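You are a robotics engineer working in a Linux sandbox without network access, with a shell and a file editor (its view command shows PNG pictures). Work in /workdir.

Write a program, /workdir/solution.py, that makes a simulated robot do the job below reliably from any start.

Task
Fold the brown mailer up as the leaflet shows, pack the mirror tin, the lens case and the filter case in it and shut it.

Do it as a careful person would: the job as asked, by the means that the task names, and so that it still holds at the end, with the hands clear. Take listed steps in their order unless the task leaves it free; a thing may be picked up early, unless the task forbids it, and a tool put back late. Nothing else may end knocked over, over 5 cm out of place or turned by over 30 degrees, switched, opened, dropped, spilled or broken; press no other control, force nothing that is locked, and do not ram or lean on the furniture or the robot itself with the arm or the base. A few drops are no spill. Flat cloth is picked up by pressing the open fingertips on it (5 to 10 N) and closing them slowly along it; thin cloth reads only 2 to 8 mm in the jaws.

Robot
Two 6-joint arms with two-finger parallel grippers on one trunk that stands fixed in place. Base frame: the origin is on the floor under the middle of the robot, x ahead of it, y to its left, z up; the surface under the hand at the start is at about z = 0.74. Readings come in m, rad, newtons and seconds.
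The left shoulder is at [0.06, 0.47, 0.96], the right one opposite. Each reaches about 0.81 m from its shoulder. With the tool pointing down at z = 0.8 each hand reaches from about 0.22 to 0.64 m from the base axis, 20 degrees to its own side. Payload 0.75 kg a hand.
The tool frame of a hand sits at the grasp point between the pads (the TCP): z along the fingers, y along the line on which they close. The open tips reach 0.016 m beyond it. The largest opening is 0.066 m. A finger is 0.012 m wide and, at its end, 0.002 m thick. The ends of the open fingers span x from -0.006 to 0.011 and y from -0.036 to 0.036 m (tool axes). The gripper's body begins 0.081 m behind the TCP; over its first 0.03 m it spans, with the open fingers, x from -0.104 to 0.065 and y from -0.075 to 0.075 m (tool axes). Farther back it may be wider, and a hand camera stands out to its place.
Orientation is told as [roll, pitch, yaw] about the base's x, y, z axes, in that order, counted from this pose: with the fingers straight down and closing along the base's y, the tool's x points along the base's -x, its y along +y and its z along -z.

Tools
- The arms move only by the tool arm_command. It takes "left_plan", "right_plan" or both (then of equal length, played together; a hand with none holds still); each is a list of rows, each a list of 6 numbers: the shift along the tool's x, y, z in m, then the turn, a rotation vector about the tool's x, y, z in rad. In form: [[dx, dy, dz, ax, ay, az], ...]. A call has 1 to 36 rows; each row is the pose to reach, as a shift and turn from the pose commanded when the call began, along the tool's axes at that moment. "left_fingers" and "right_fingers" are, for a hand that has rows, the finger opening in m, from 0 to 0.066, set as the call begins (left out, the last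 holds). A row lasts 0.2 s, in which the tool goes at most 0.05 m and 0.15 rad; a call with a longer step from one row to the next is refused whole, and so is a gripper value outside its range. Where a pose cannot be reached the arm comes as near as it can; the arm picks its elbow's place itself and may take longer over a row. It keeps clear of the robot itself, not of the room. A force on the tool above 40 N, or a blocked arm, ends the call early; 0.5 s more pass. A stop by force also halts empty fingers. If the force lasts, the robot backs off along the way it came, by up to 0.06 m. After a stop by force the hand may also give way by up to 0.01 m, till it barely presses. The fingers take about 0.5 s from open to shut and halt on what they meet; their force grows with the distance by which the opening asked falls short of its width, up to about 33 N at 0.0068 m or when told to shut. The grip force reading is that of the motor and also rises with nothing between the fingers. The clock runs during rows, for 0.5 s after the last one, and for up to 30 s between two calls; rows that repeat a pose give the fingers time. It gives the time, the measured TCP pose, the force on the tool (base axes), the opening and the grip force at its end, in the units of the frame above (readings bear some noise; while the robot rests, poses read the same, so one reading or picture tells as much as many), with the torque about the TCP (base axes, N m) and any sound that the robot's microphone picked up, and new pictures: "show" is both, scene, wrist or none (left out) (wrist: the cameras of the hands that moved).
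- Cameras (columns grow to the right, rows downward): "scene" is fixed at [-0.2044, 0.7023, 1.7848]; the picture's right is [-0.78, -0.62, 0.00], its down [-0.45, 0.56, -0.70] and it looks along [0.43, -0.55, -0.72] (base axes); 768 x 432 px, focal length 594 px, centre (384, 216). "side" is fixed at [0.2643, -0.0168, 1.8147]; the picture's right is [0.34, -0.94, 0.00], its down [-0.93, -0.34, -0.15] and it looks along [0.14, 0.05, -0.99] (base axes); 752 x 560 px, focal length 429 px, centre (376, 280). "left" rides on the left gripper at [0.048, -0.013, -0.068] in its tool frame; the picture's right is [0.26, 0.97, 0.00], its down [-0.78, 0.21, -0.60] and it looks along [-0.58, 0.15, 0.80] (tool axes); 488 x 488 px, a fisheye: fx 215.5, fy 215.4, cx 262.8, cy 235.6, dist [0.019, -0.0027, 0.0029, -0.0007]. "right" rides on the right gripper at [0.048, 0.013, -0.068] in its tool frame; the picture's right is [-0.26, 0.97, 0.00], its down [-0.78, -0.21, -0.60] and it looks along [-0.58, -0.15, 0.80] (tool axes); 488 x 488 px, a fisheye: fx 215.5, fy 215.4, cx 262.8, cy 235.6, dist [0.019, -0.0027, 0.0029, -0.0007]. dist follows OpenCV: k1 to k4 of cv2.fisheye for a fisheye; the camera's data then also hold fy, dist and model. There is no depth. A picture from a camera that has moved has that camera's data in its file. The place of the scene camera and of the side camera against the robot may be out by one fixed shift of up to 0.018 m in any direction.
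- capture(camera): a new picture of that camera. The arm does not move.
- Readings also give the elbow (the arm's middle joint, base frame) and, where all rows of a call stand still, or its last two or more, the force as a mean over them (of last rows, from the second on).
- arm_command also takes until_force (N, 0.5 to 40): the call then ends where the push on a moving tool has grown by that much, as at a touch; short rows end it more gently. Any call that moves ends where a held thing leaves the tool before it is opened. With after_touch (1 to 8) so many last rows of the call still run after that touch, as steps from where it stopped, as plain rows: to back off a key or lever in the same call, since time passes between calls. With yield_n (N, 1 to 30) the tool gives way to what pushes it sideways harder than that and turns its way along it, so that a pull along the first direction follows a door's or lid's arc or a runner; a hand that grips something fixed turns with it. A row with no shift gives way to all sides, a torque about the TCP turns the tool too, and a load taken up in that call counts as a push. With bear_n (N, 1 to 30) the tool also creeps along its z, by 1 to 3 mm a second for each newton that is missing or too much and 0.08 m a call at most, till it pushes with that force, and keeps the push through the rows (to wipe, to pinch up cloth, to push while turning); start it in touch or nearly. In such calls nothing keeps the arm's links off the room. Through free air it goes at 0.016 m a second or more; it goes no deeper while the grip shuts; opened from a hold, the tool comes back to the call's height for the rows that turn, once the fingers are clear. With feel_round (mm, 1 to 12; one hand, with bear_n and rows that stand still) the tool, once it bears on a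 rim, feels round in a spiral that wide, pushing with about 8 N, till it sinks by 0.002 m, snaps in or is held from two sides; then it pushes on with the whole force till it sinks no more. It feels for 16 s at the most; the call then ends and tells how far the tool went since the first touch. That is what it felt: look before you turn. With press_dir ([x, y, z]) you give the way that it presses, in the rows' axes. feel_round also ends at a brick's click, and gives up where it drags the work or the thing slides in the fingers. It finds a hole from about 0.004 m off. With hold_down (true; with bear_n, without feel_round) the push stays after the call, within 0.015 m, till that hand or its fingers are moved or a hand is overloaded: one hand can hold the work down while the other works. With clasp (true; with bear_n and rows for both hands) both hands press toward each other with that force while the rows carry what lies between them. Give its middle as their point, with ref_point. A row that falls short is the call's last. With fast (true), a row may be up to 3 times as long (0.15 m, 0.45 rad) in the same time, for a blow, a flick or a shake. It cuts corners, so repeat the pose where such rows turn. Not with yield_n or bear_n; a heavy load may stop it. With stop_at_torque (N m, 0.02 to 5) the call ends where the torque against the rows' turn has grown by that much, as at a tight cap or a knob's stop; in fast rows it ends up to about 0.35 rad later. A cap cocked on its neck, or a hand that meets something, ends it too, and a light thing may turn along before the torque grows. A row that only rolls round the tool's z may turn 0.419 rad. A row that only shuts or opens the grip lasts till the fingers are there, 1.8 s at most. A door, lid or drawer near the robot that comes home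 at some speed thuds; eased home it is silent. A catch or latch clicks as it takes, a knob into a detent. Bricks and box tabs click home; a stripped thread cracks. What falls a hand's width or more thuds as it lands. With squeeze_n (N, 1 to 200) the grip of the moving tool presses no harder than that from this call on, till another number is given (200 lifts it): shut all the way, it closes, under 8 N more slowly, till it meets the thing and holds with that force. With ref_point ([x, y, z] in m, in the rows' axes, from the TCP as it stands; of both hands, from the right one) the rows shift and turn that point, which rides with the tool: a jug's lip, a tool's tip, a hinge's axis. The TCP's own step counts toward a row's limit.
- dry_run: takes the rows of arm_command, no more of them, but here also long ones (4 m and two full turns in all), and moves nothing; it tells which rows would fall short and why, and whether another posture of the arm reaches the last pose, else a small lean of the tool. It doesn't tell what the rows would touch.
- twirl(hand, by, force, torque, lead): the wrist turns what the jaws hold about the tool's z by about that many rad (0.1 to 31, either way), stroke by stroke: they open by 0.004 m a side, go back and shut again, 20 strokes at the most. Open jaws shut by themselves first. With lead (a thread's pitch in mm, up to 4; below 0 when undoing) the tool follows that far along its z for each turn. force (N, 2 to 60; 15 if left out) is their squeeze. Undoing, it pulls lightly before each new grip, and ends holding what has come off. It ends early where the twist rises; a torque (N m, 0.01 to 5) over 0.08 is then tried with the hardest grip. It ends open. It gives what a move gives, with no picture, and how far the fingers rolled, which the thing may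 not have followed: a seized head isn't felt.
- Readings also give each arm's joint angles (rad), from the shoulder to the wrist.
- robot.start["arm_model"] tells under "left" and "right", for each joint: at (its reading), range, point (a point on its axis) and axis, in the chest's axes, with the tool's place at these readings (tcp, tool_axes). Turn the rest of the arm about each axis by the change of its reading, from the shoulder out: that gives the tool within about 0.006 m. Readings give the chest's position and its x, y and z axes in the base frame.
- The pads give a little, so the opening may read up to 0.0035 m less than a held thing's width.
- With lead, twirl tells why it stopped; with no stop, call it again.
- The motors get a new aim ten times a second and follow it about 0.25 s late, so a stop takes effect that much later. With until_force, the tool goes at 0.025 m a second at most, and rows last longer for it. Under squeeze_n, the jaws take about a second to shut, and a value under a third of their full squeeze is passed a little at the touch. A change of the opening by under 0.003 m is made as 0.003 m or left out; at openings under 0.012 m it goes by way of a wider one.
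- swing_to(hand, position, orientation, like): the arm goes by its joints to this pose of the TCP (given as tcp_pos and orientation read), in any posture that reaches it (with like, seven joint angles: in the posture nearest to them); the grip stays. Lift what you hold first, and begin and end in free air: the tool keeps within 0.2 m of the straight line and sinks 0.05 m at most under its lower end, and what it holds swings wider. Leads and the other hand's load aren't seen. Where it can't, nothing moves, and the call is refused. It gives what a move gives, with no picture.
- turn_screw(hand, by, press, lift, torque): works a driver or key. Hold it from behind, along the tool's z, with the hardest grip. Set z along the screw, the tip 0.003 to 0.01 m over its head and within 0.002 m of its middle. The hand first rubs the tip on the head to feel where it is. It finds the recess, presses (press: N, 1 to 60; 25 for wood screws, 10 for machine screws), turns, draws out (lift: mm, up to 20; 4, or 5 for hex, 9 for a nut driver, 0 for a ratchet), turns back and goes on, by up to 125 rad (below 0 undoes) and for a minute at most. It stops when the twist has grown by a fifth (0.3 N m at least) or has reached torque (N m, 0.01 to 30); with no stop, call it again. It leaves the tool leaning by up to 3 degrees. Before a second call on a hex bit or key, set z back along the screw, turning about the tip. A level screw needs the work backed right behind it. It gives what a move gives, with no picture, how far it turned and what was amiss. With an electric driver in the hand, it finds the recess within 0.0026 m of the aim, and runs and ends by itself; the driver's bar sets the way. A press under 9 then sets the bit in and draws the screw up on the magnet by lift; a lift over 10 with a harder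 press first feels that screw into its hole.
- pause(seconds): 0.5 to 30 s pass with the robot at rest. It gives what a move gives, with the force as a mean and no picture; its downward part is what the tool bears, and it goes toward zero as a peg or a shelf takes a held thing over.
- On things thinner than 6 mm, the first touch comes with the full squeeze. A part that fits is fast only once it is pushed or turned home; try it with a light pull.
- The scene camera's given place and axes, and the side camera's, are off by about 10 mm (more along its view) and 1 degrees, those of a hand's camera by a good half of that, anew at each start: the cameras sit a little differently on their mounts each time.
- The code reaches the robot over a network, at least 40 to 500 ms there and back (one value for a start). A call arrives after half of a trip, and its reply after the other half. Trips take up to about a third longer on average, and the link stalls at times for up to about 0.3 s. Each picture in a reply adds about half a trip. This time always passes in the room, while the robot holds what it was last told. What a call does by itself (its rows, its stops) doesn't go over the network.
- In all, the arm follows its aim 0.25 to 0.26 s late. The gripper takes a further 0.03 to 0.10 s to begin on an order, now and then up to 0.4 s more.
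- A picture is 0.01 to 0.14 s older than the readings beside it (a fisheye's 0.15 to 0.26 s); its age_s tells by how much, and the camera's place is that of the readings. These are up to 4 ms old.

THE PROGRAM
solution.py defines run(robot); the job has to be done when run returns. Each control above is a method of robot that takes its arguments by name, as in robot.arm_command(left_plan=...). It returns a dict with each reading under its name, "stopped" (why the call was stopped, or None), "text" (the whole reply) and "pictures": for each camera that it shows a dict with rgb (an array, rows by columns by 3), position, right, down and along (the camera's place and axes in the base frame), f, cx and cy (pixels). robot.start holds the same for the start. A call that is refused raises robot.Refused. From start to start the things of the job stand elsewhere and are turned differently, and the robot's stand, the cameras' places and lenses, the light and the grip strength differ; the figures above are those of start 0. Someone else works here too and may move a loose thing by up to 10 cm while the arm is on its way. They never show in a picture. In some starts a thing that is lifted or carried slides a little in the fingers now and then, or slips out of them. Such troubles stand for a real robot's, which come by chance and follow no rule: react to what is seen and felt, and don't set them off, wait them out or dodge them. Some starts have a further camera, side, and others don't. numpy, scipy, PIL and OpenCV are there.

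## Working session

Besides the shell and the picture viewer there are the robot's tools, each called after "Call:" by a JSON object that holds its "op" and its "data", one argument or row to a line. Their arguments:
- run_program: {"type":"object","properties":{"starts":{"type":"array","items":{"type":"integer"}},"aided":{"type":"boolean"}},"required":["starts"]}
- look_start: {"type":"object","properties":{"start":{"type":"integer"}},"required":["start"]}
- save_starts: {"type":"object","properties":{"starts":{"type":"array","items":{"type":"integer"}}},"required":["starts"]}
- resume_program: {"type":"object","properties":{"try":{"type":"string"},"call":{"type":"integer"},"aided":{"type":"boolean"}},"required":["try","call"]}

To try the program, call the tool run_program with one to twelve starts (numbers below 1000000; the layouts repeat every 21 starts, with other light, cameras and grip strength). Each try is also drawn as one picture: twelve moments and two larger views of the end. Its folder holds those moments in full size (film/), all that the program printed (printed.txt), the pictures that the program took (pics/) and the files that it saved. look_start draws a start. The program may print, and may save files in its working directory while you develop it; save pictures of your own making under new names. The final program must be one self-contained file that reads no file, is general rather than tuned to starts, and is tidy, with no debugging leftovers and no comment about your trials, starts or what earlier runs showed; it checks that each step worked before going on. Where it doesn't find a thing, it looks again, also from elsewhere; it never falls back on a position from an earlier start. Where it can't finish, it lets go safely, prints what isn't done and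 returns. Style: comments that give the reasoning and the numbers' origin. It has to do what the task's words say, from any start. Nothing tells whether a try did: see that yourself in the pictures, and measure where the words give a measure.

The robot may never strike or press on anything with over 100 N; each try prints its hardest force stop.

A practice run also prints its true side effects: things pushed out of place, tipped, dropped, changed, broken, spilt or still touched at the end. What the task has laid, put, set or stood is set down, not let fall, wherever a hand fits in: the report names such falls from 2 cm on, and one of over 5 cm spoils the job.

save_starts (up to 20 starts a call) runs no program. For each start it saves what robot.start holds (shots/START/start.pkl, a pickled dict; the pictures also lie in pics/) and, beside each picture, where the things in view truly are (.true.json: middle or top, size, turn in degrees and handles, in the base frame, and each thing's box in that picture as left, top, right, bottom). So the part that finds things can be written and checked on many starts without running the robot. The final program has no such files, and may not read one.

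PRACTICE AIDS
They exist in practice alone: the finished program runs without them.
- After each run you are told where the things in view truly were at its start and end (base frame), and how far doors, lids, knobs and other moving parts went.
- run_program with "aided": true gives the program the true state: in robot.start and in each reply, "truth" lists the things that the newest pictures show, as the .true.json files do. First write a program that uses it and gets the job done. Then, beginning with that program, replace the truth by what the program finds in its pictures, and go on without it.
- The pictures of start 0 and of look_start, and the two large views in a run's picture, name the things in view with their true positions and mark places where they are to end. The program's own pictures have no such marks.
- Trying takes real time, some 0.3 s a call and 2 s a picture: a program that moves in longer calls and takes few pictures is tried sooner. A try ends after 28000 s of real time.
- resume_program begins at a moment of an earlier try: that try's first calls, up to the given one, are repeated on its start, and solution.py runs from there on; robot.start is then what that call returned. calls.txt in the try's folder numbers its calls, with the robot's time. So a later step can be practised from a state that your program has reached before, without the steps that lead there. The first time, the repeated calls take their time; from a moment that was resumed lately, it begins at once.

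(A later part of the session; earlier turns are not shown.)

```bash
cd /workdir; cat src/c_model.py src/d_view.py
```

```text
# -------------------------------------------------------------------------------------------------------- the mailer

# Sizes measured on pictures of the flat blank. Its frame: the middle of the base, x to the right, y toward the lid.
CARD = 3.
HALF_LENGTH, HALF_WIDTH = 93.4, 51.5        # of the base, to its creases
WALL, OUTER, TOP, INNER = 57.7, 57.9, 7.1, 54.6     # front and back wall; the three strips of a rolled side wall
LID, TUCK, WING = 99.9, 50.6, 48.4
EAR_CREASE, WING_CREASE = 90., 82.2


def both_halves(half):
    return half + [(-x, y) for x, y in reversed(half)]


def make_panels():
    """name: (parent, a point on its crease, the way across that crease, outline), parents first."""
    ear = [(90, 54.5), (135, 54.5), (136.8, 57), (136.8, 91.3), (111, 104.5), (90, 109.2)]
    panels = {
        'base': (None, (0, 0), (0, 0), both_halves([(93.4, -51.5), (93.4, 51.5)])),
        'front': ('base', (0, -51.5), (0, -1), both_halves([(90, -109.2), (90, -51.5)])),
        'back': ('base', (0, 51.5), (0, 1), both_halves([(90, 51.5), (90, 109.2)])),
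        'lid': ('back', (0, 109.2), (0, 1), both_halves([(82.2, 109.2), (82.2, 209.1)])),
        'tuck': ('lid', (0, 209.1), (0, 1),
                 both_halves([(77, 209.1), (77, 240), (74.4, 249.7), (67.5, 256.6), (58, 259.7)]))}
    for hand in HANDS:
        m = MIRROR[hand]
        for name, parent, crease, outline in (
                ('front ear', 'front', 90, [(x, -y) for x, y in reversed(ear)]),
                ('back ear', 'back', 90, ear),
                ('wing', 'lid', 82.2, [(82.2, 110.5), (95, 114), (110, 126), (123.3, 142.5), (130.2, 160),
                                       (130.6, 170), (130, 184.3), (82.2, 201.8)]),
                ('outer', 'base', 93.4, [(93.4, -52.4), (151.3, -52.4), (151.3, 52.4), (93.4, 52.4)]),
                ('top', hand + ' outer', 151.3, [(151.3, -48.4), (158.4, -48.4), (158.4, 48.4), (151.3, 48.4)]),
                ('inner', hand + ' top', 158.4, [(158.4, -48.4), (213, -45.2), (213, 45.2), (158.4, 48.4)])):
            panels[f'{hand} {name}'] = parent, (m * crease, 0), (m, 0), [(m * x, y) for x, y in outline][::int(m)]
    return panels


PANELS = make_panels()
HINGES = list(PANELS)[1:]


def flat_mailer(x, y, yaw):
    """A mailer's state: its place on the table and the angle of each crease."""
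    return dict({name: 0. for name in HINGES}, x=x, y=y, yaw=yaw)


def placed(state):
    """For each panel the turn and the shift that take its points (z = 0 in mid card) to the base frame."""
    frames = {'base': (rot_z(state['yaw']), A([state['x'], state['y'], TABLE + CARD / 2]))}
    for name in HINGES:
        parent, crease, across, _ = PANELS[name]
        R, point = rot(A([across[1], -across[0], 0]) * np.radians(state[name])), A([*crease, 0.])
        R0, t0 = frames[parent]
        frames[name] = R0 @ R, R0 @ (point - R @ point) + t0
    return A([R for R, _ in frames.values()]), A([t for _, t in frames.values()])


def make_slabs(step=4.):
    """Each panel as the half spaces that bound it, and points along the rims of both its faces."""
    planes, rims = [], []
    for index, (_, _, _, outline) in enumerate(PANELS.values()):
        corners = A(outline, float)
        bounds = [(0, 0, 1, CARD / 2), (0, 0, -1, CARD / 2)]
        for a, b in zip(corners, np.roll(corners, -1, 0)):
            length, along = np.linalg.norm(b - a), unit(b - a)
            out = A([along[1], -along[0]])
            bounds.append((*out, 0, out @ a))
            count = max(1, int((length - 3) / step))
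            for x, y in a + np.outer(1.5 + (np.arange(count) + .5) / count * (length - 3), along):
                if (abs(x) < 12 and y < -100) or (abs(x) > 210 and abs(y) < 11):
                    continue        # the thumb notch and the locking tabs are left out
                rims += [(index, x, y, z, *along, 0, *out, 0) for z in (CARD / 2, -CARD / 2)]
        planes.append(bounds + bounds[:1] * (12 - len(bounds)))
    rims = A(rims)
    return A(planes), rims[:, 0].astype(int), rims[:, 1:4], rims[:, 4:7], rims[:, 7:10]


PLANES, RIM_PANEL, RIM_POINT, RIM_ALONG, RIM_OUT = make_slabs()


def cast(frames, eye, rays):
    """How far along each ray it first meets the card; infinite if it does not."""
    normals = np.einsum('pij,pkj->pki', frames[0], PLANES[..., :3])
    room = PLANES[..., 3] - np.einsum('pki,pi->pk', normals, eye - frames[1])
    rate = normals @ rays.T + 1e-12
    reach = room[..., None] / rate
    enter, leave = np.where(rate < 0, reach, 0).max(1), np.where(rate > 0, reach, np.inf).min(1)
    return np.where(enter < leave, enter, np.inf).min(0)


def footprint(state, to_pixel, shape):
    """The mailer's panels filled in a picture, by a mapping that keeps their edges straight."""
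    mask = np.zeros(shape, np.uint8)
    for R, t, (_, _, _, outline) in zip(*placed(state), PANELS.values()):
        corners = A([(x, y, z) for x, y in outline for z in (CARD / 2, -CARD / 2)]) @ R.T + t
        cv2.fillConvexPoly(mask, cv2.convexHull(np.round(to_pixel(corners) * 16).astype(np.int32)), 1, shift=4)
    return mask


# ------------------------------------------------------------------------------------------------------------ seeing

class View:
    """A picture of a hand's camera, with its colours counted from the table's so that the light's cast drops out.

    warm is log(red / blue), rosy is log(red / green), light is the log of the brightness.
    """

    def __init__(self, arm, reply):
        self.arm, self.lens = arm, reply['pictures'][arm.hand]
        self.q = np.delete(A(reply[arm.hand + '_joint angles']), 2)
        self.opening = reply[arm.hand + '_grip_width'] * 1000
        p, R = forward(arm.hand, self.q)
        u, _, v = np.linalg.svd(np.column_stack([self.lens[key] for key in ('right', 'down', 'along')]))
        self.told_mount = R.T @ (A(self.lens['position']) * 1000 - p), R.T @ u @ v
        self.locate()
        self.rgb = cv2.GaussianBlur(self.lens['rgb'].astype(np.float32), (0, 0), .7)
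        log = np.log(self.rgb + 8)
        maps = np.dstack([log[..., 0] - log[..., 2], log[..., 0] - log[..., 1], log.mean(2)])
        spots = sample(maps, self.project(grid((280, 560), (-450, 450), 10, TABLE))).reshape(-1, 3)
        spots = spots[spots[:, 2] > np.percentile(spots[:, 2], 95) - .7]
        bare = spots[abs(spots[:, 0] - np.percentile(spots[:, 0], 25)) < .1]     # card is warmer, and the lesser part
        self.maps = maps - np.median(bare, 0).astype(np.float32)

    def mount(self, change):
        return self.told_mount[0] + change[:3], rot(change[3:]) @ self.told_mount[1]

    def seat(self, offsets, change):
        (p, R), (t, M) = forward(self.arm.hand, self.q + offsets), self.mount(change)
        return p + R @ t, R @ M

    def locate(self):
        self.pose = self.seat(self.arm.offsets, self.arm.mount)

    def bend(self, angle):
        """The fisheye's radius, in focal lengths, for an angle off its axis."""
        return angle * np.polyval([*self.lens['dist'][::-1], 1], angle ** 2)

    def project(self, points, pose=None):
        p, R = pose or self.pose
        local = (points - p) @ R
        radius = np.hypot(local[..., 0], local[..., 1]) + 1e-9
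        scale = self.bend(np.arctan2(radius, local[..., 2])) / radius
        return local[..., :2] * scale[..., None] * [self.lens['f'], self.lens['fy']] + [self.lens['cx'], self.lens['cy']]


def grid(x_range, y_range, step, z):
    x, y = np.meshgrid(np.arange(*x_range, step), np.arange(*y_range, step), indexing='ij')
    return np.dstack([x, y, np.full(x.shape, z)]).astype(float)


def sample(image, pixels):
    """The image at these pixels; outside it, a value that reads as black."""
    pixels = np.clip(pixels, -9, 9999).astype(np.float32)
    return cv2.remap(image, pixels[..., 0], pixels[..., 1], cv2.INTER_LINEAR, borderValue=(0, 0, -9))
```

```bash
cd /workdir; cat src/e_fit.py; cat lib.py
```

```text
DARK = -.95         # the black fingers and arms are darker than this against the table
WARM = .18          # halfway between the table and the card


def find_edges(view, pixels, normals, reach, contrast):
    """The best edge along each normal, as its pixel and its strength. contrast rates the maps inside and outside."""
    steps = np.arange(-reach - 1.5, reach + 1.51, .5)
    profile = sample(view.maps, pixels[:, None] + steps[:, None] * normals[:, None])
    steps = steps[3:-3]
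    strength = contrast(profile[:, :-6], profile[:, 6:]) * np.exp(-.5 * (steps / (1.5 * reach)) ** 2)
    k, i = np.clip(strength.argmax(1), 1, len(steps) - 2), np.arange(len(pixels))
    before, best, after = strength[i, k - 1], strength[i, k], strength[i, k + 1]
    offset = steps[k] + .5 * np.clip(.5 * (before - after) / (before - 2 * best + after - 1e-9), -1, 1)
    return pixels + offset[:, None] * normals, best


def image_normals(view, pose, points, along, out):
    pixels = view.project(points, pose)
    tangent = view.project(points + .1 * along, pose) - pixels
    normals = unit(tangent[:, ::-1] * [1, -1] + 1e-12)
    return pixels, normals * np.sign(((view.project(points + .1 * out, pose) - pixels) * normals).sum(1))[:, None]


def track(match, spread, reaches):
    """Fits changes of known spread to edges that are searched anew over ever shorter reaches (px).

    match(x, reach) returns the function that gives the distances to the edges found. Gives the changes, their
    information matrix and the last distances.
    """
    x, steps = np.zeros(len(spread)), np.diag(spread) / 1000
    for reach in reaches:
        distances, scale = match(x, reach), max(.6, reach / 4)
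        for _ in range(3):
            r = distances(x)
            J = np.column_stack([distances(x + step) - r for step in steps]) / np.diag(steps)
            weights = .25 / (scale ** 2 + r ** 2)       # neighbouring points err alike, so four count as one
            information = J.T @ (J * weights[:, None]) + np.diag(spread ** -2.)
            x = x - np.linalg.solve(information, J.T @ (weights * r) + x / spread ** 2)
    return x, information, distances(x)


def rim_points(frames, which):
    return np.einsum('nij,nj->ni', frames[0][RIM_PANEL[which]], RIM_POINT[which]) + frames[1][RIM_PANEL[which]]


def outline(view, pose, frames):
    """The rim points at which the mailer ends against the background: their numbers, pixels and outward normals."""
    R, points = frames[0][RIM_PANEL], rim_points(frames, slice(None))
    rays = points - pose[0]
    out, face = np.einsum('nij,nj->ni', R, RIM_OUT), R[:, :, 2] * np.sign(RIM_POINT[:, 2:])
    which = np.flatnonzero((rays * out).sum(1) * (rays * face).sum(1) < 0)
    along = np.einsum('nij,nj->ni', R[which], RIM_ALONG[which])
    rays, aside = unit(rays[which]), unit(np.cross(rays[which], along))
    aside *= np.sign((aside * (out + face)[which]).sum(1))[:, None]
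    free = np.ones(len(which), bool)
    for gap in (.02, .003):         # rad: about 4 px and 1 px
        free[free] = np.isinf(cast(frames, pose[0], (rays + gap * aside)[free]))
    return which[free], *image_normals(view, pose, points[which[free]], along[free], aside[free])


def card_contrast(inside, outside):
    lit = (outside[..., 2] > DARK) & (inside[..., 2] > DARK - .4) & (inside[..., 0] > WARM / 2)
    return np.where(lit, inside[..., 0] - outside[..., 0], 0)


def fit_mailer(views, state, loose, slop, reaches):
    """Fits the entries of the state named in loose (name: spread) and each camera's pose (slop: mm, degrees).

    Gives the state, the cameras' poses and the share of the outline that lies on edges.
    """
    def unpack(x):
        poses = [(view.pose[0] + c[:3], rot(c[3:]) @ view.pose[1])
                 for view, c in zip(views, x[len(loose):].reshape(-1, 6))]
        return dict(state, **{name: state[name] + change for name, change in zip(loose, x)}), poses

    def match(x, reach):
        now, poses = unpack(x)
        frames, found = placed(now), []
        seen.clear()
        for view, pose in zip(views, poses):
            which, pixels, normals = outline(view, pose, frames)
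            edges, strength = find_edges(view, pixels, normals, reach, card_contrast)
            good = strength > .1
            found.append((which[good], edges[good], normals[good]))
            seen.append(np.sum(sample(view.maps, (pixels + 2 * normals)[None])[..., 2] > DARK))

        def distances(x):
            now, poses = unpack(x)
            frames = placed(now)
            return np.concatenate([((view.project(rim_points(frames, which), pose) - edges) * normals).sum(1)
                                   for view, pose, (which, edges, normals) in zip(views, poses, found)])
        return distances

    seen = []
    spread = A([*loose.values()] + ([slop[0]] * 3 + [np.radians(slop[1])] * 3) * len(views), float)
    x, _, distances = track(match, spread, reaches)
    return *unpack(x), np.sum(abs(distances) < 1.2) / max(sum(seen), 60)


def finger_edges(opening):
    """Points on the fingers' straight edges (tool axes), the edges' directions, and the way out of the finger."""
    points, along, out = [], [], []
    for side in (-1, 1):
        # The tip's end, the pad's far edge and the back's near edge, with y counted from the pad's tip.
        for a, b, stops in (((8.5, -.2, 16), (-1.2, -.2, 16), np.linspace(.25, .75, 6)),
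                            ((-1.2, -.2, 16), (-17.2, 4.1, -30), np.linspace(.06, 1, 14)),
                            ((15.9, 17, -20), (8.5, 1.8, 16), np.linspace(.2, .92, 12))):
            a, b = ((A(end) + [0, opening / 2, 0]) * [1, side, 1] for end in (a, b))
            for u in stops:
                points.append(a + (b - a) * u)
                along.append(unit(b - a))
                out.append(side)
    return A(points), A(along), A(out)


def fit_mount(views):
    """Where the camera truly sits on its hand, from the fingers' outlines: the change and its information matrix."""
    points, along, side = finger_edges(OPEN)

    def match(x, reach):
        found = []
        for view in views:
            pixels = view.project(points, view.mount(x))
            tangent = view.project(points + .1 * along, view.mount(x)) - pixels
            normals = unit(tangent[:, ::-1] * [-1, 1]) * side[:, None]
            edges, strength = find_edges(view, pixels, normals, reach, lambda inside, outside: np.where(
                inside[..., 2] < DARK / 2, np.exp(outside[..., 2]) - np.exp(inside[..., 2]), 0))
            found.append((edges, normals * (strength > .2)[:, None] / np.sqrt(len(views))))
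        return lambda x: np.concatenate([((view.project(points, view.mount(x)) - edges) * normals).sum(1)
                                         for view, (edges, normals) in zip(views, found)])

    return track(match, A([5.] * 3 + [.007] * 3), (35, 30, 20, 12, 8, 5, 3, 3))[:2]


def calibrate(arms, mounts, sightings, places):
    """Finds the joints' offsets, the cameras' mounts and the blank's places that explain all sightings together.

    A sighting is (view, number of the blank's place, the camera's pose in the blank's frame). Gives the places and
    each sighting's miss in mm.
    """
    def misses(x):
        out = []
        for view, number, (p_seen, R_seen) in sightings:
            own, (px, py, yaw) = x[12 * HANDS.index(view.arm.hand):][:12], x[24 + 3 * number:][:3]
            p, R = view.seat(own[:6], own[6:])
            R_blank = R @ R_seen.T
            out.append(np.r_[p - R_blank @ p_seen - [px, py, TABLE], rot_vector(R_blank @ rot_z(-yaw)) * 250])
        return A(out)

    def residuals(x):
        # The offsets' spread is the told 2 to 6 degrees of the hand, most of which lies in the light wrist.
        priors = [np.r_[own[:6] / A([.015, .015, .015, .04, .04, .04]),
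                        np.linalg.cholesky(mounts[hand][1]).T @ (own[6:] - mounts[hand][0])]
                  for hand, own in zip(HANDS, x[:24].reshape(2, 12))]
        return np.concatenate([misses(x).ravel(), *priors, (x[24:] - np.ravel(places)) / 100])

    start = np.concatenate([np.r_[arms[hand].offsets, arms[hand].mount] for hand in HANDS] + [np.ravel(places)])
    x = least_squares(residuals, start, x_scale='jac', loss='soft_l1', f_scale=2).x
    for hand, own in zip(HANDS, x[:24].reshape(2, 12)):
        arms[hand].offsets, arms[hand].mount = own[:6], own[6:]
    return x[24:].reshape(-1, 3), np.linalg.norm(misses(x), axis=1)


class Plan:
    """The table from above, put together from views."""
    X, Y = (60, 820), (-620, 720)

    def __init__(self, views, step, height):
        self.step, self.points = step, grid(self.X, self.Y, step, TABLE + height)
        self.layers = A([sample(view.maps, view.project(self.points)) for view in views])
        # Pixels next to a finger are half dark and of no sure colour.
        self.known = A([cv2.erode((layer[..., 2] > DARK).astype(np.uint8), np.ones((3, 3))) for layer in self.layers])

    def mean(self, feature):
        """A feature of the colours, over the views that see each cell; 0 where none does."""
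        return ((feature(*np.moveaxis(self.layers, -1, 0)) * self.known).sum(0)
                / np.maximum(self.known.sum(0), 1)).astype(np.float32)

    def cell(self, points):
        """Column and row."""
        return (points[..., 1::-1] - [self.Y[0], self.X[0]]) / self.step

    def best(self, scores):
        """The best of {turn: map of scores}, as x, y, turn, score."""
        turn = max(scores, key=lambda turn: scores[turn].max())
        i = np.unravel_index(scores[turn].argmax(), scores[turn].shape)
        return *self.points[i][:2], turn, scores[turn][i]


def find_blank(views):
    """The flat blank at any place and turn, or None."""
    plan = Plan(views, 5, CARD)
    card = plan.mean(lambda warm, rosy, light: np.clip((warm - WARM) / .1, -1, 1))
    scores = {}
    for yaw in range(-180, 180, 4):
        shape = footprint(flat_mailer(0, 0, yaw), lambda p: p[:, 1::-1] / plan.step + 56, (113, 113))
        scores[yaw] = cv2.filter2D(card, -1, shape / shape.sum(), borderType=cv2.BORDER_CONSTANT)
    x, y, yaw, score = plan.best(scores)
    return flat_mailer(x, y, yaw) if score > .45 else None


# Length, width, whether round, the height at which its colour shows, and that colour as a number from 0 to 1.
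# The cases are coloured all over; the tin's bright side mirrors the table, so only its grey top stands out.
THINGS = {
    'lens case': (46, 46, False, 8, lambda warm, rosy, light: np.clip((-warm - .35) / .4, 0, 1)),
    'filter case': (58, 40, False, 8, lambda warm, rosy, light: np.clip((rosy - .3) / .3, 0, 1)),
    'mirror tin': (50, 50, True, 16, lambda warm, rosy, light: np.clip(-warm / .14, 0, 1) * (abs(rosy) < .25))}
THING_HEIGHT = 16.


def find_thing(name, views, near=None, within=150.):
    """x, y and the direction of the thing's length, or None."""
    length, width, disc, height, colour = THINGS[name]
    plan = Plan(views, 2, height)
    own = plan.mean(colour)
    cases = plan.mean(lambda *c: THINGS['lens case'][4](*c) + THINGS['filter case'][4](*c))
    # Its colour has to end at its edge, and the tin is not to be taken for a case's white label.
    u, v = np.moveaxis(grid((-50, 51), (-50, 51), plan.step, 0)[..., :2], -1, 0)
    scores = {}
    for turn in [0] if disc else range(0, 90 if length == width else 180, 3):
        c, s = cs(turn)
        edge = np.hypot(u, v) - length / 2 if disc else np.maximum(abs(u * c + v * s) - length / 2,
                                                                   abs(v * c - u * s) - width / 2)
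        body = np.clip(.5 - edge / 2, 0, 1) * (edge > (-99 if disc else -7))
        ring = np.clip(.5 + edge / 2, 0, 1) * (edge < 12)
        scores[turn] = cv2.filter2D(own, -1, body / body.sum() - ring / ring.sum())
        if disc:
            scores[turn] -= 4 * cv2.filter2D(cases, -1, (edge < 0) / np.sum(edge < 0))
        if near is not None:
            scores[turn][np.linalg.norm(plan.points[..., :2] - near[:2], axis=2) > within] = 0
    x, y, turn, score = plan.best(scores)
    find_thing.score = score
    return A([x, y, turn]) if score > .3 else None


import sys,os,pickle,json,glob,time
for _f in sorted(glob.glob('/workdir/src/[a-y]_*.py')): exec(open(_f).read())
from PIL import Image
np.set_printoptions(precision=2, suppress=True, linewidth=200)
def start_views(s):
    d=pickle.load(open(f'shots/{s}/start.pkl','rb')); return [View(Arm(h),d) for h in HANDS]
def start_truth(s):
    T={}
    for f in glob.glob(f'shots/{s}/pics/*.true.json'):
        for t in json.load(open(f))['things']: T[t['name']]=t
    return T
def tile(ims,cols,name,sc=1):
    ims=[np.dstack([i]*3) if i.ndim==2 else i for i in ims]; ims=[cv2.resize(np.clip(i,0,255).astype(np.uint8),None,fx=sc,fy=sc,interpolation=cv2.INTER_AREA if sc<1 else cv2.INTER_CUBIC) for i in ims]
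    h=max(i.shape[0] for i in ims);w=max(i.shape[1] for i in ims); W=np.zeros((h*((len(ims)+cols-1)//cols),w*cols,3),np.uint8)
    for k,i in enumerate(ims): W[k//cols*h:k//cols*h+i.shape[0],k%cols*w:k%cols*w+i.shape[1]]=i
    Image.fromarray(W).save(f'v/{name}.png')
def fake_view(hand,pose):
    v=start_views(16)[HANDS.index(hand)]; v.q=inverse(hand,*pose[:2]); v.locate(); return v
def finger_mask(hand):
    f=f'v/mask_{hand}.npy'
    if not os.path.exists(f): np.save(f,np.mean([start_views(s)[HANDS.index(hand)].maps[...,2]<DARK for s in range(20)],0))
    return np.load(f)
def draw(v,state,im,pose=None,col=(0,255,0),sc=1):
    pose=pose or v.pose; fr=placed(state); P=rim_points(fr,slice(None)); d=np.linalg.norm(P-pose[0],axis=1); vis=cast(fr,pose[0],unit(P-pose[0]))>d-2
    for u in v.project(P[vis],pose): cv2.circle(im,tuple(np.round((u+.5)*sc*16-8).astype(int)),6,col,-1,cv2.LINE_AA,4)
    return im
def folded(n,x=390,y=0):
    s=flat_mailer(x,y,-90)
    if n>=1: s['back']=85
    if n>=2: s['front']=85
    for h in HANDS:
        if n>=3: s[h+' front ear']=s[h+' back ear']=89
        if n>=4: s[h+' outer']=s[h+' top']=s[h+' inner']=s['back']=s['front']=90
        if n>=5: s[h+' wing']=93; s['tuck']=50
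    if n>=6: s['lid']=s['tuck']=90
    return s
```

```bash
cd /workdir; cat src/g_fold.py
```

```text
# ----------------------------------------------------------------------------------------------------------- folding
#
# A crease resists with about 1 N m for each metre, and springs back by about half: folded to 50 degrees it rests near
# 15, from 100 near 50, from 170 near 90. Held for ten seconds it rests some 10 degrees farther. So each panel is
# folded well past square. The pads do not slide on card, so a fingertip keeps to its panel's own arc.
# In each step F is the hand that folds and G the hand that holds the mailer down.

def press(G, at, R, force, off=0.):
    """Comes down on flat card from just over it."""
    G.go([G.tip([*at, 16], R, off), G.tip([*at, 5], R, off), G.tip([*at, 5], R, off, -force * UP)], step=15)


def hold_flat(G, at, R, force, fingers, height=110):
    G.go(G.tip([*at, height], R), fingers, travel=True)
    press(G, at, R, force)


def rise(G, by):
    G.go(backed(G.rig.arms[G.hand].goal, 0, by), step=30)


def crease_by_edge(F, crease, y, reach, angle):
    """Raises a flap that lies flat by friction: the outer pad presses on its free edge and takes it along its arc.

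    A fingertip is too blunt to get under 3 mm card, but it does get under the flap as this leaves it.
    """
    R, out, foot = aim(0, 85, 90), A([1., 0, 0]), A([crease, y, 0.])

    def at(p, push=(0, 0, 0)):
        return F.tip(foot + p, R, -OPEN / 2, push)

    F.go(at(out * (reach + 9) + 90 * UP), OPEN, travel=True)
    F.go(at(out * (reach + 9) + 10 * UP), step=30)
    plan = [at(out * (reach + 9), -2.5 * UP)] * 2 + [at(out * reach, -2.5 * UP - 3 * out)]
    plan += [at(out * reach, -2.5 * UP - 8 * out)] * 2 + [at(out * reach, -8 * out)]
    for c, s in map(cs, np.arange(5, angle + 1, 5)):
        plan.append(at(out * (reach * c + CARD / 2 * s) + UP * reach * s, -8 * (out * c + UP * s)))
    F.go(plan, step=6, hold=8)
    F.go([at(out * (reach + 12) + 45 * UP), at(out * (reach + 25) + 80 * UP)])


def wall_point(side, x, angle, r, behind):
    """A point r from the crease of the front (side -1) or back wall (+1), so far behind its middle plane."""
    c, s = cs(angle)
    return A([x, side * (HALF_WIDTH + r * c + behind * s), CARD / 2 + r * s - behind * c])


def crease_wing(F, G, mailer):
    """A lid wing is the way in under the lid, by which the back wall is raised."""
    hold_flat(G, (40, 172), aim(10, 62), 18, 0, 90)
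    crease_by_edge(F, WING_CREASE, 172, WING, 50)
    rise(G, 60)


# The back wall's angle, and for the finger under the lid: its x, its slope, the hand's turn about the crease, and its
# distance from the crease. The hand flattens as it gets room, and lags in its turn to spare the wrist.
LIFT = A([(0, 94, 29, 0, 115), (7, 92, 28, 6, 115), (14, 86, 24, 11, 115), (22, 78, 18, 18, 115), (35, 72, 10, 28, 115),
          (70, 72, 6, 56, 115), (90, 72, 0, 75, 115), (110, 72, -8, 85, 115), (130, 72, -14, 92, 115),
          (145, 72, -20, 95, 115), (155, 72, -24, 95, 115)])


def raise_back(F, G, mailer):
    def under_lid(angle, force=2., r=115):
        x, slope, turn = (np.interp(angle, LIFT[:, 0], LIFT[:, i]) for i in (1, 2, 3))
        c, s = cs(angle)
        return F.tip(wall_point(1, x, angle, r, 0), rot_x(turn) @ aim(0, slope, 90), -OPEN / 2, force * A([0, -s, c]))

    start = mailer['back']
    if start < 35:
        # While the pull is upward the base itself has to be held; the holder comes from the front to clear the lid.
        hold_flat(G, (10, 0), aim(-90, 50), 14, OPEN, 60)
    if start < 10:
        chisel = aim(0, 29, 90)
        F.go(F.tip([145, 170, 70], chisel, -OPEN / 2), OPEN, travel=True)
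        F.go(F.tip([145, 170, 12], chisel, -OPEN / 2))
        F.go([F.tip([x, y, z], chisel, -OPEN / 2) for x, y, z in ((140, 168, 2), (120, 168, 1), (94, 166, 2))], step=8)
    else:
        F.go(backed(under_lid(start - 10), 90), OPEN, travel=True)
        F.go(under_lid(start - 10, 0))
    if start < 35:
        F.go([under_lid(angle, 1.5) for angle in (7, 14, 22, 35, 50, 65, 80, 97) if angle > start], step=10)
        F.go([under_lid(angle, 0) for angle in (80, 65, 50, 38)], step=15)
        rise(G, 50)
        start = 48
    # The lid comes down over the base, so the holder now stands aside, on the side wall's crease.
    hold_flat(G, (147, 10), aim(0, 55), 20, OPEN, 55)
    r = 95      # nearer to the wall, so that the lid's own crease takes less of the turn
    F.go(under_lid(start - 10, 0, r))
    F.go([under_lid(angle, 2, r) for angle in (50, 65, 80, 95, 110, 122, 134, 144, 152) if angle > start], step=12)
    F.rig.call('pause', seconds=15)
    F.go([under_lid(angle, 0, r) for angle in (135, 120, 105, 90, 75, 68)], step=15)
    F.go(backed(under_lid(70, 0, r), 95))
    rise(G, 60)


def crease_front(F, G, mailer):
    """One fingertip stands on the base by the crease, the other grips the front wall's edge, and the hand tips over."""
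    def stand(z, tilt, force=0., inside=4., half=OPEN / 2):
        return F.tip([22, inside - HALF_WIDTH, z], rot_x(tilt) @ aim(0, 90), half, -force * UP)

    F.go(stand(100, 2), OPEN, travel=True)
    F.go(stand(12, 2), step=30)
    F.go([stand(3, 2), stand(3, 2, 20)], step=5, hold=1)
    F.go(stand(3, 2, 20), WALL - 4, hold=5, squeeze_n=15)
    half = F.rig.opening(F.hand) / 2
    F.go(stand(3, -32, 20, 4 - OPEN / 2 + half, half), turn=3.5, hold=6)
    F.go(stand(3, -10, 10, 4 - OPEN / 2 + half, half), turn=6)
    F.go([stand(3, -10), stand(3, -10), stand(70, -10)], OPEN, squeeze_n=200)


def raise_front(F, G, mailer):
    def behind_wall(x, angle, force=3., out=0.):
        """Up to 85 degrees the outer pad carries the wall's edge; from there its tip pushes on the wall's face."""
        c, s = cs(angle)
        R = rot_x(np.interp(angle, (30, 80, 100, 170), (15, 12, 12, 25))) @ aim(0, 78)
        under = np.interp(angle, (12, 45), (10, 8))
        if angle <= 85:
            p = A([x, -HALF_WIDTH - WALL * c - CARD / 2 * s - out + under * .22, WALL * s - under])
        else:
            p = wall_point(-1, x, angle, 48, CARD / 2) + [0, -out, 1.3]
        push = np.interp(angle, (12, 40), (0, 1)) * A([0, s, c]) + np.interp(angle, (45, 80), (1.7, 0)) * A([0, c, -s])
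        return F.tip(p, R, -(OPEN if angle < 100 else 24) / 2, force * push)

    start = max(12, mailer['front'] - 3)
    if start < 40:
        hold_flat(G, (60, -15), aim(0, 58), 18, 0)
        F.go(backed(behind_wall(35, start, 0, 9), 0, 70), OPEN, travel=True)
        F.go(behind_wall(35, start, 0, 9), step=15)
        F.go([behind_wall(35, angle) for angle in (start, start, 20, 28, 36, 45, 55, 65, 75, 85, 97) if angle >= start],
             step=8)
        F.go([behind_wall(35, 85, 0), behind_wall(35, 65, 0), behind_wall(35, 45, 0, 8)], step=12)
        rise(G, 90)
        start = 45
    else:
        F.go(backed(behind_wall(35, min(start, 85), 0, 9), 0, 50), OPEN, travel=True)
    # The wall comes down over the base, so the holder now stands aside, and the push is near it.
    hold_flat(G, (149, 0), aim(0, 52), 20, OPEN, 100)
    F.go(behind_wall(-30, min(start, 85), 0, 8))
    F.go([behind_wall(-30, angle) for angle in (50, 62, 74, 85, 95) if angle > start], step=8)
    F.go(behind_wall(-30, 115), 24)
    F.go([behind_wall(-30, angle) for angle in (130, 142, 155, 165)], step=8)
    F.rig.call('pause', seconds=15)
    F.go([behind_wall(-30, angle, 0) for angle in (150, 135, 120, 100)] + [behind_wall(-30, 100, 0, 24)], step=12)
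    rise(F, 60)
    rise(G, 70)


def swing_flap(F, at, pinch, start):
    """Folds an ear or a wing: one finger takes it round, then both pinch it flat on its panel.

    at(angle, opening, force) is the waypoint with the leading fingertip on the flap, pinch the one about the panel.
    From 110 degrees on the other finger backs the panel, which the flap would else push out of square.
    """
    F.go(backed(at(start - 14, 54), 60, 20), 54, travel=True)
    F.go(at(start - 14, 54))
    F.go([at(angle, 54, 1.5) for angle in (10, 30, 50, 70, 90, 108) if angle > start], step=10)
    for angle, opening in ((115, 35), (135, 28), (152, 20)):
        F.go(at(angle, opening, 1.5), opening, step=5)
    F.go(pinch, 2, step=7, hold=12, squeeze_n=15)
    F.go([pinch, pinch, at(130, 54), at(110, 54), at(90, 54), backed(at(80, 54), 60)], 54, step=12, squeeze_n=200)


def finger_gap(angle):
    """From a flap's middle plane to the fingertip: at first the pad's length meets the flap's edge, then the tip."""
    return np.interp(angle, (-30, 25, 60, 130, 170), (14, 5, 2, 1.5, 1.5))


def fold_ear(F, side, wall, start):
    # The front ear is taken from higher up, over the table's edge; the back ear from under the lid's wing.
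    height, R = (36, aim(0, 26)) if side > 0 else (22, aim(3, 48))
    foot = A([0, side * HALF_WIDTH, CARD / 2])

    def at(angle, opening, force=0.):
        c, s = cs(angle)
        gap = finger_gap(angle) + (side < 0) * np.interp(angle, (0, 40, 90, 150), (1, 4, 1, 0))
        lean = rot_x(side * (wall - 90))
        return F.tip(foot + lean @ [EAR_CREASE + 33 * c + gap * s, side * (gap * c - 33 * s), height], lean @ R,
                     side * opening / 2, force * A([-s, -side * c, 0]))

    lean = rot_x(side * (max(wall, 88) - 90))
    swing_flap(F, at, F.tip(foot + lean @ [63, -side * CARD / 2, height], lean @ R), start)


def fold_ears(F, G, mailer):
    # An ear jams on the side wall if its own wall leans in past square. The holder prevents that: the back of its
    # half open finger stops the front wall, the end of its rail stops the lid.
    hold_flat(G, (22, -13), aim(0, 58), 16, 30)
    for side, wall in ((-1, 'front'), (1, 'back')):
        angle = mailer[f'{F.hand} {wall} ear']
        if angle < EAR_DONE:
            fold_ear(F, side, np.clip(mailer[wall], 75, 86), angle)
    rise(G, 105)


def grip_front(G, x, wall, force):
    """Pinches the front wall, sets it square and bears down on it."""
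    def at(z, y=-HALF_WIDTH, force=0.):
        return G.tip([x + (z - 42) * .3, y, z], aim(0, 60), 0, -force * UP)

    y = wall_point(-1, 0, wall, 42, 0)[1]
    G.go([G.tip([170, -80, 110], aim(0, 60)), at(76, -80)], 30, travel=True)
    G.go([at(70, y), at(42, y)])
    G.go(at(42), 0, hold=4, squeeze_n=200)
    G.go(at(42, force=force), hold=1)


def leave_front(G):
    goal = G.rig.arms[G.hand].goal
    G.go(goal, hold=1)
    G.go(goal, 30, hold=2)
    G.go([(goal[0] + G.axes @ shift, goal[1]) for shift in ([9, 0, 30], [10, -30, 33])]
         + [G.tip([170, -75, 110], aim(0, 60))], step=30)


def crease_side(F, G, mailer):
    grip_front(G, 50, mailer['front'], 16)
    crease_by_edge(F, HALF_LENGTH + OUTER + TOP, -25, INNER, 55)
    leave_front(G)


def roll_side(F, G, mailer):
    """Stands the outer wall up, rolls the inner wall over the ears and clicks its tab into the base."""
    def on_inner(outer, top, inner, r, slope, opening=0., force=0., down=0.):
        """The leading fingertip on the inner wall, r from its crease, for these angles of the three creases."""
        total = outer + top + inner
        x, z = (A([HALF_LENGTH, CARD / 2]) + OUTER * A(cs(outer)) + TOP * A(cs(outer + top)) + r * A(cs(total))
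                + np.interp(total, (13, 75, 130, 170), (7, 3.7, 3.7, 1.5)) * A(cs(total - 90)))
        c, s = cs(total + 90)
        tilt = np.interp(outer + top, (0, 60, 80, 95), (0, 12, 12, 25))     # to the front, to clear the upright lid
        return F.tip([x, -12, z], rot_x(tilt) @ aim(0, slope, 90), -opening / 2, force * A([c, 0, s]) - down * UP)

    grip_front(G, 50, mailer['front'], 16)
    if mailer[F.hand + ' outer'] < 25:
        # A first pass far out on the inner wall lifts the whole side, so that it rests half way up.
        R = aim(0, 50, 90)
        F.go(F.tip([223, -15, 75], R), 0, travel=True)
        F.go([F.tip([223, -15, 10], R), F.tip([223, -15, 2.5], R)])
        F.go([F.tip([209, -15, 2.5], R), F.tip([204, -15, 14], R, 0, [-2, 0, 1]), on_inner(0, 7, 38, 45, 50, 0, 2)], step=6)
        F.go([on_inner(outer, 7, inner, 45, slope, 0, 2) for outer, inner, slope in (
            (8, 36, 50), (16, 32, 50), (26, 28, 50), (36, 26, 50), (47, 25, 55), (58, 25, 62), (70, 25, 72),
            (82, 25, 76), (92, 25, 78))], step=12)
        F.go([on_inner(outer, 3, 15, 45, slope) for outer, slope in ((75, 68), (55, 52), (30, 42))], step=25)
    else:
        F.go(backed(on_inner(30, 3, 15, 45, 42), 40, 40), 0, travel=True)
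        F.go(on_inner(30, 3, 15, 45, 42))
    # The second pass pushes close to the narrow top strip, so that this is folded too and not only the inner wall.
    F.go(on_inner(30, 3, 15, 17, 40, 40), 40)
    F.go([on_inner(outer, 5, 20, 17, slope, 40, 1.5) for outer, slope in ((45, 43), (60, 53), (75, 68), (91, 80))], step=8)
    F.go([on_inner(91, top, inner, 18, slope, 40, 2, 2) for top, inner, slope in ((35, 28, 85), (60, 34, 88), (85, 42, 90))],
         step=5)
    # With the other finger behind the outer wall, the hand wipes the inner wall down and pinches it home at its foot.
    R = rot_x(23) @ aim(0, 90, 90)
    for z, opening in ((36, 36), (24, 34), (13, 32)):
        F.go(F.tip([83 + (36 - z) / 23, -8, z], R), opening, step=5)
    F.go(F.tip([90, -8, 12], R), 0, step=2, hold=5, squeeze_n=14)
    leave_front(G)

    def rolled(angle, force=0.):
        return F.tip(A([93., -8, 53]) + rot_y(-angle) @ [-3, 0, -4], rot_y(-angle) @ R, 0, -force * UP)

    # The tab now stands over its slot. Gripped at the top and rolled inward, the inner wall sinks till it clicks.
    F.go(F.tip([87, -8, 13], R), 20, hold=2, squeeze_n=200)
    F.go(F.tip([88, -8, 49], R), step=8, hold=1)
    F.go(rolled(0), 0, hold=8, squeeze_n=17)
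    clicks = F.rig.clicks
    for angle in (8, 14, 20, 26, 32):
        F.go(rolled(angle, 6), turn=2.3, hold=1)
        if F.rig.clicks > clicks:
            break
    F.go(rolled(angle), 34, hold=3, squeeze_n=200)
    F.go([rolled(10), F.tip([90, -25, 95], R), F.tip([170, -25, 110], R)])


def lid_point(x, lid, s, inside=0.):
    """A point s along the lid from its crease and so far off its inner face; lid is 0 upright and 90 shut."""
    c, n = cs(lid)
    return A([x, HALF_WIDTH - s * n - inside * c, CARD / 2 + WALL + s * c - inside * n])


def tuck_point(x, lid, tuck, r, inside=0.):
    c, n = cs(lid + tuck)
    return lid_point(x, lid, LID) + [0, -r * n - inside * c, r * c - inside * n]


def fold_wing(F, G, mailer):
    lid = np.clip(mailer['lid'] + mailer['back'] - 90, -10, 10)
    R = rot_x(lid) @ aim(0, 15)

    def at(angle, opening, force=0.):
        (c, s), gap = cs(angle), finger_gap(angle)
        return F.tip(lid_point(WING_CREASE + 33 * c + gap * s, lid, 48, 33 * s - gap * c), R, opening / 2,
                     force * A([-s, -c, 0]))

    grip_front(G, -35, mailer['front'], 18)     # across the middle, near the push, or the mailer would spin
    swing_flap(F, at, F.tip(lid_point(55, lid, 48, CARD / 2), R), mailer[F.hand + ' wing'] - 6)
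    leave_front(G)


def press_side(G):
    """Bears on a side wall's top strip from outside, low, which leaves the lid its way."""
    def at(x, z, force=0.):
        return G.tip([x, -12, z], aim(3, 24), 0, -force * UP)

    G.go(at(140, 100), 0, travel=True)
    G.go([at(88.5, 74), at(88.5, 65.5), at(88.5, 65.5, 20)], step=12, hold=1)


def leave_side(G):
    G.go([G.tip(p, aim(3, 24)) for p in ([88.5, -12, 66], [96, -12, 78], [170, -20, 100])])


def fold_tuck(F, G, mailer):
    """A push would only tip the lid, whose crease is as soft. So the flap is gripped from the side and twisted."""
    lid, start = np.clip(mailer['lid'] + mailer['back'] - 90, -10, 15), mailer['tuck']

    def at(angle, x=62):
        return F.tip(tuck_point(x, lid, angle, 35), rot_x(lid + angle) @ aim(0, 12, 180))

    press_side(G)
    F.go(at(start, 160), 40, travel=True)
    F.go(at(start))
    F.go(at(start), 0, hold=4, squeeze_n=200)
    F.go([at(angle) for angle in np.linspace(start, 108, 11)], hold=10)
    F.go([at(angle) for angle in (90, 75, 62, 54)])
    F.go(at(54), 24, hold=2)
    F.go(at(54, 160))
    leave_side(G)


def shut_lid(F, G, mailer):
    """The front finger brings the lid down by its flap and curls that in; the rear finger then presses the lid home."""
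    def on_flap(lid, tuck, force=0., drag=0., gap=3.):
        c, n = cs(lid + tuck)
        R = rot_x(np.interp(lid + tuck, (130, 182), (0, 22))) @ aim(0, 66)
        return F.tip(tuck_point(-20, lid, tuck, 32, -gap), R, -23, force * A([0, -c, -n]) + drag * A([0, -n, c]))

    def on_lid(lid, force=0.):
        R = rot_x(np.interp(lid, (66, 80), (22, 0))) @ aim(0, 66)
        return F.tip(lid_point(-20, lid, 62, -3), R, 30, -force * UP)

    lid, tuck = mailer['lid'] + mailer['back'] - 90, mailer['tuck']
    press_side(G)
    F.go([F.tip([170, 10, 215], aim(0, 66)), on_flap(lid, tuck - 39, gap=12)], 46, travel=True)
    # The flap's tip reaches the front wall's top with the lid at 60 degrees; from 105 degrees on it passes inside.
    path = [(0, 68, 1.5, 0), (3, 84, 3, 0), (14, 88, 3, .5), (25, 90, 3, .5), (35, 92, 3, .8), (45, 95, 3.5, .8),
            (47, 108, 4.5, 1), (49, 121, 5, 2), (55, 121, 5, 2), (60, 121, 5, 2), (67, 118, 4.5, 2)]
    F.go([on_flap(lid, tuck)] + [on_flap(max(point[0], lid), *point[1:]) for point in path if point[1] > tuck], step=8)
    F.go(on_lid(69, 3), 60, hold=2)
    leave_side(G)
    F.go([on_lid(*point) for point in ((75, 4), (82, 4), (88, 5), (90, 8))], step=6, hold=8)
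    F.go([on_lid(90), F.tip([25, -40, 130], aim(0, 66))])
```

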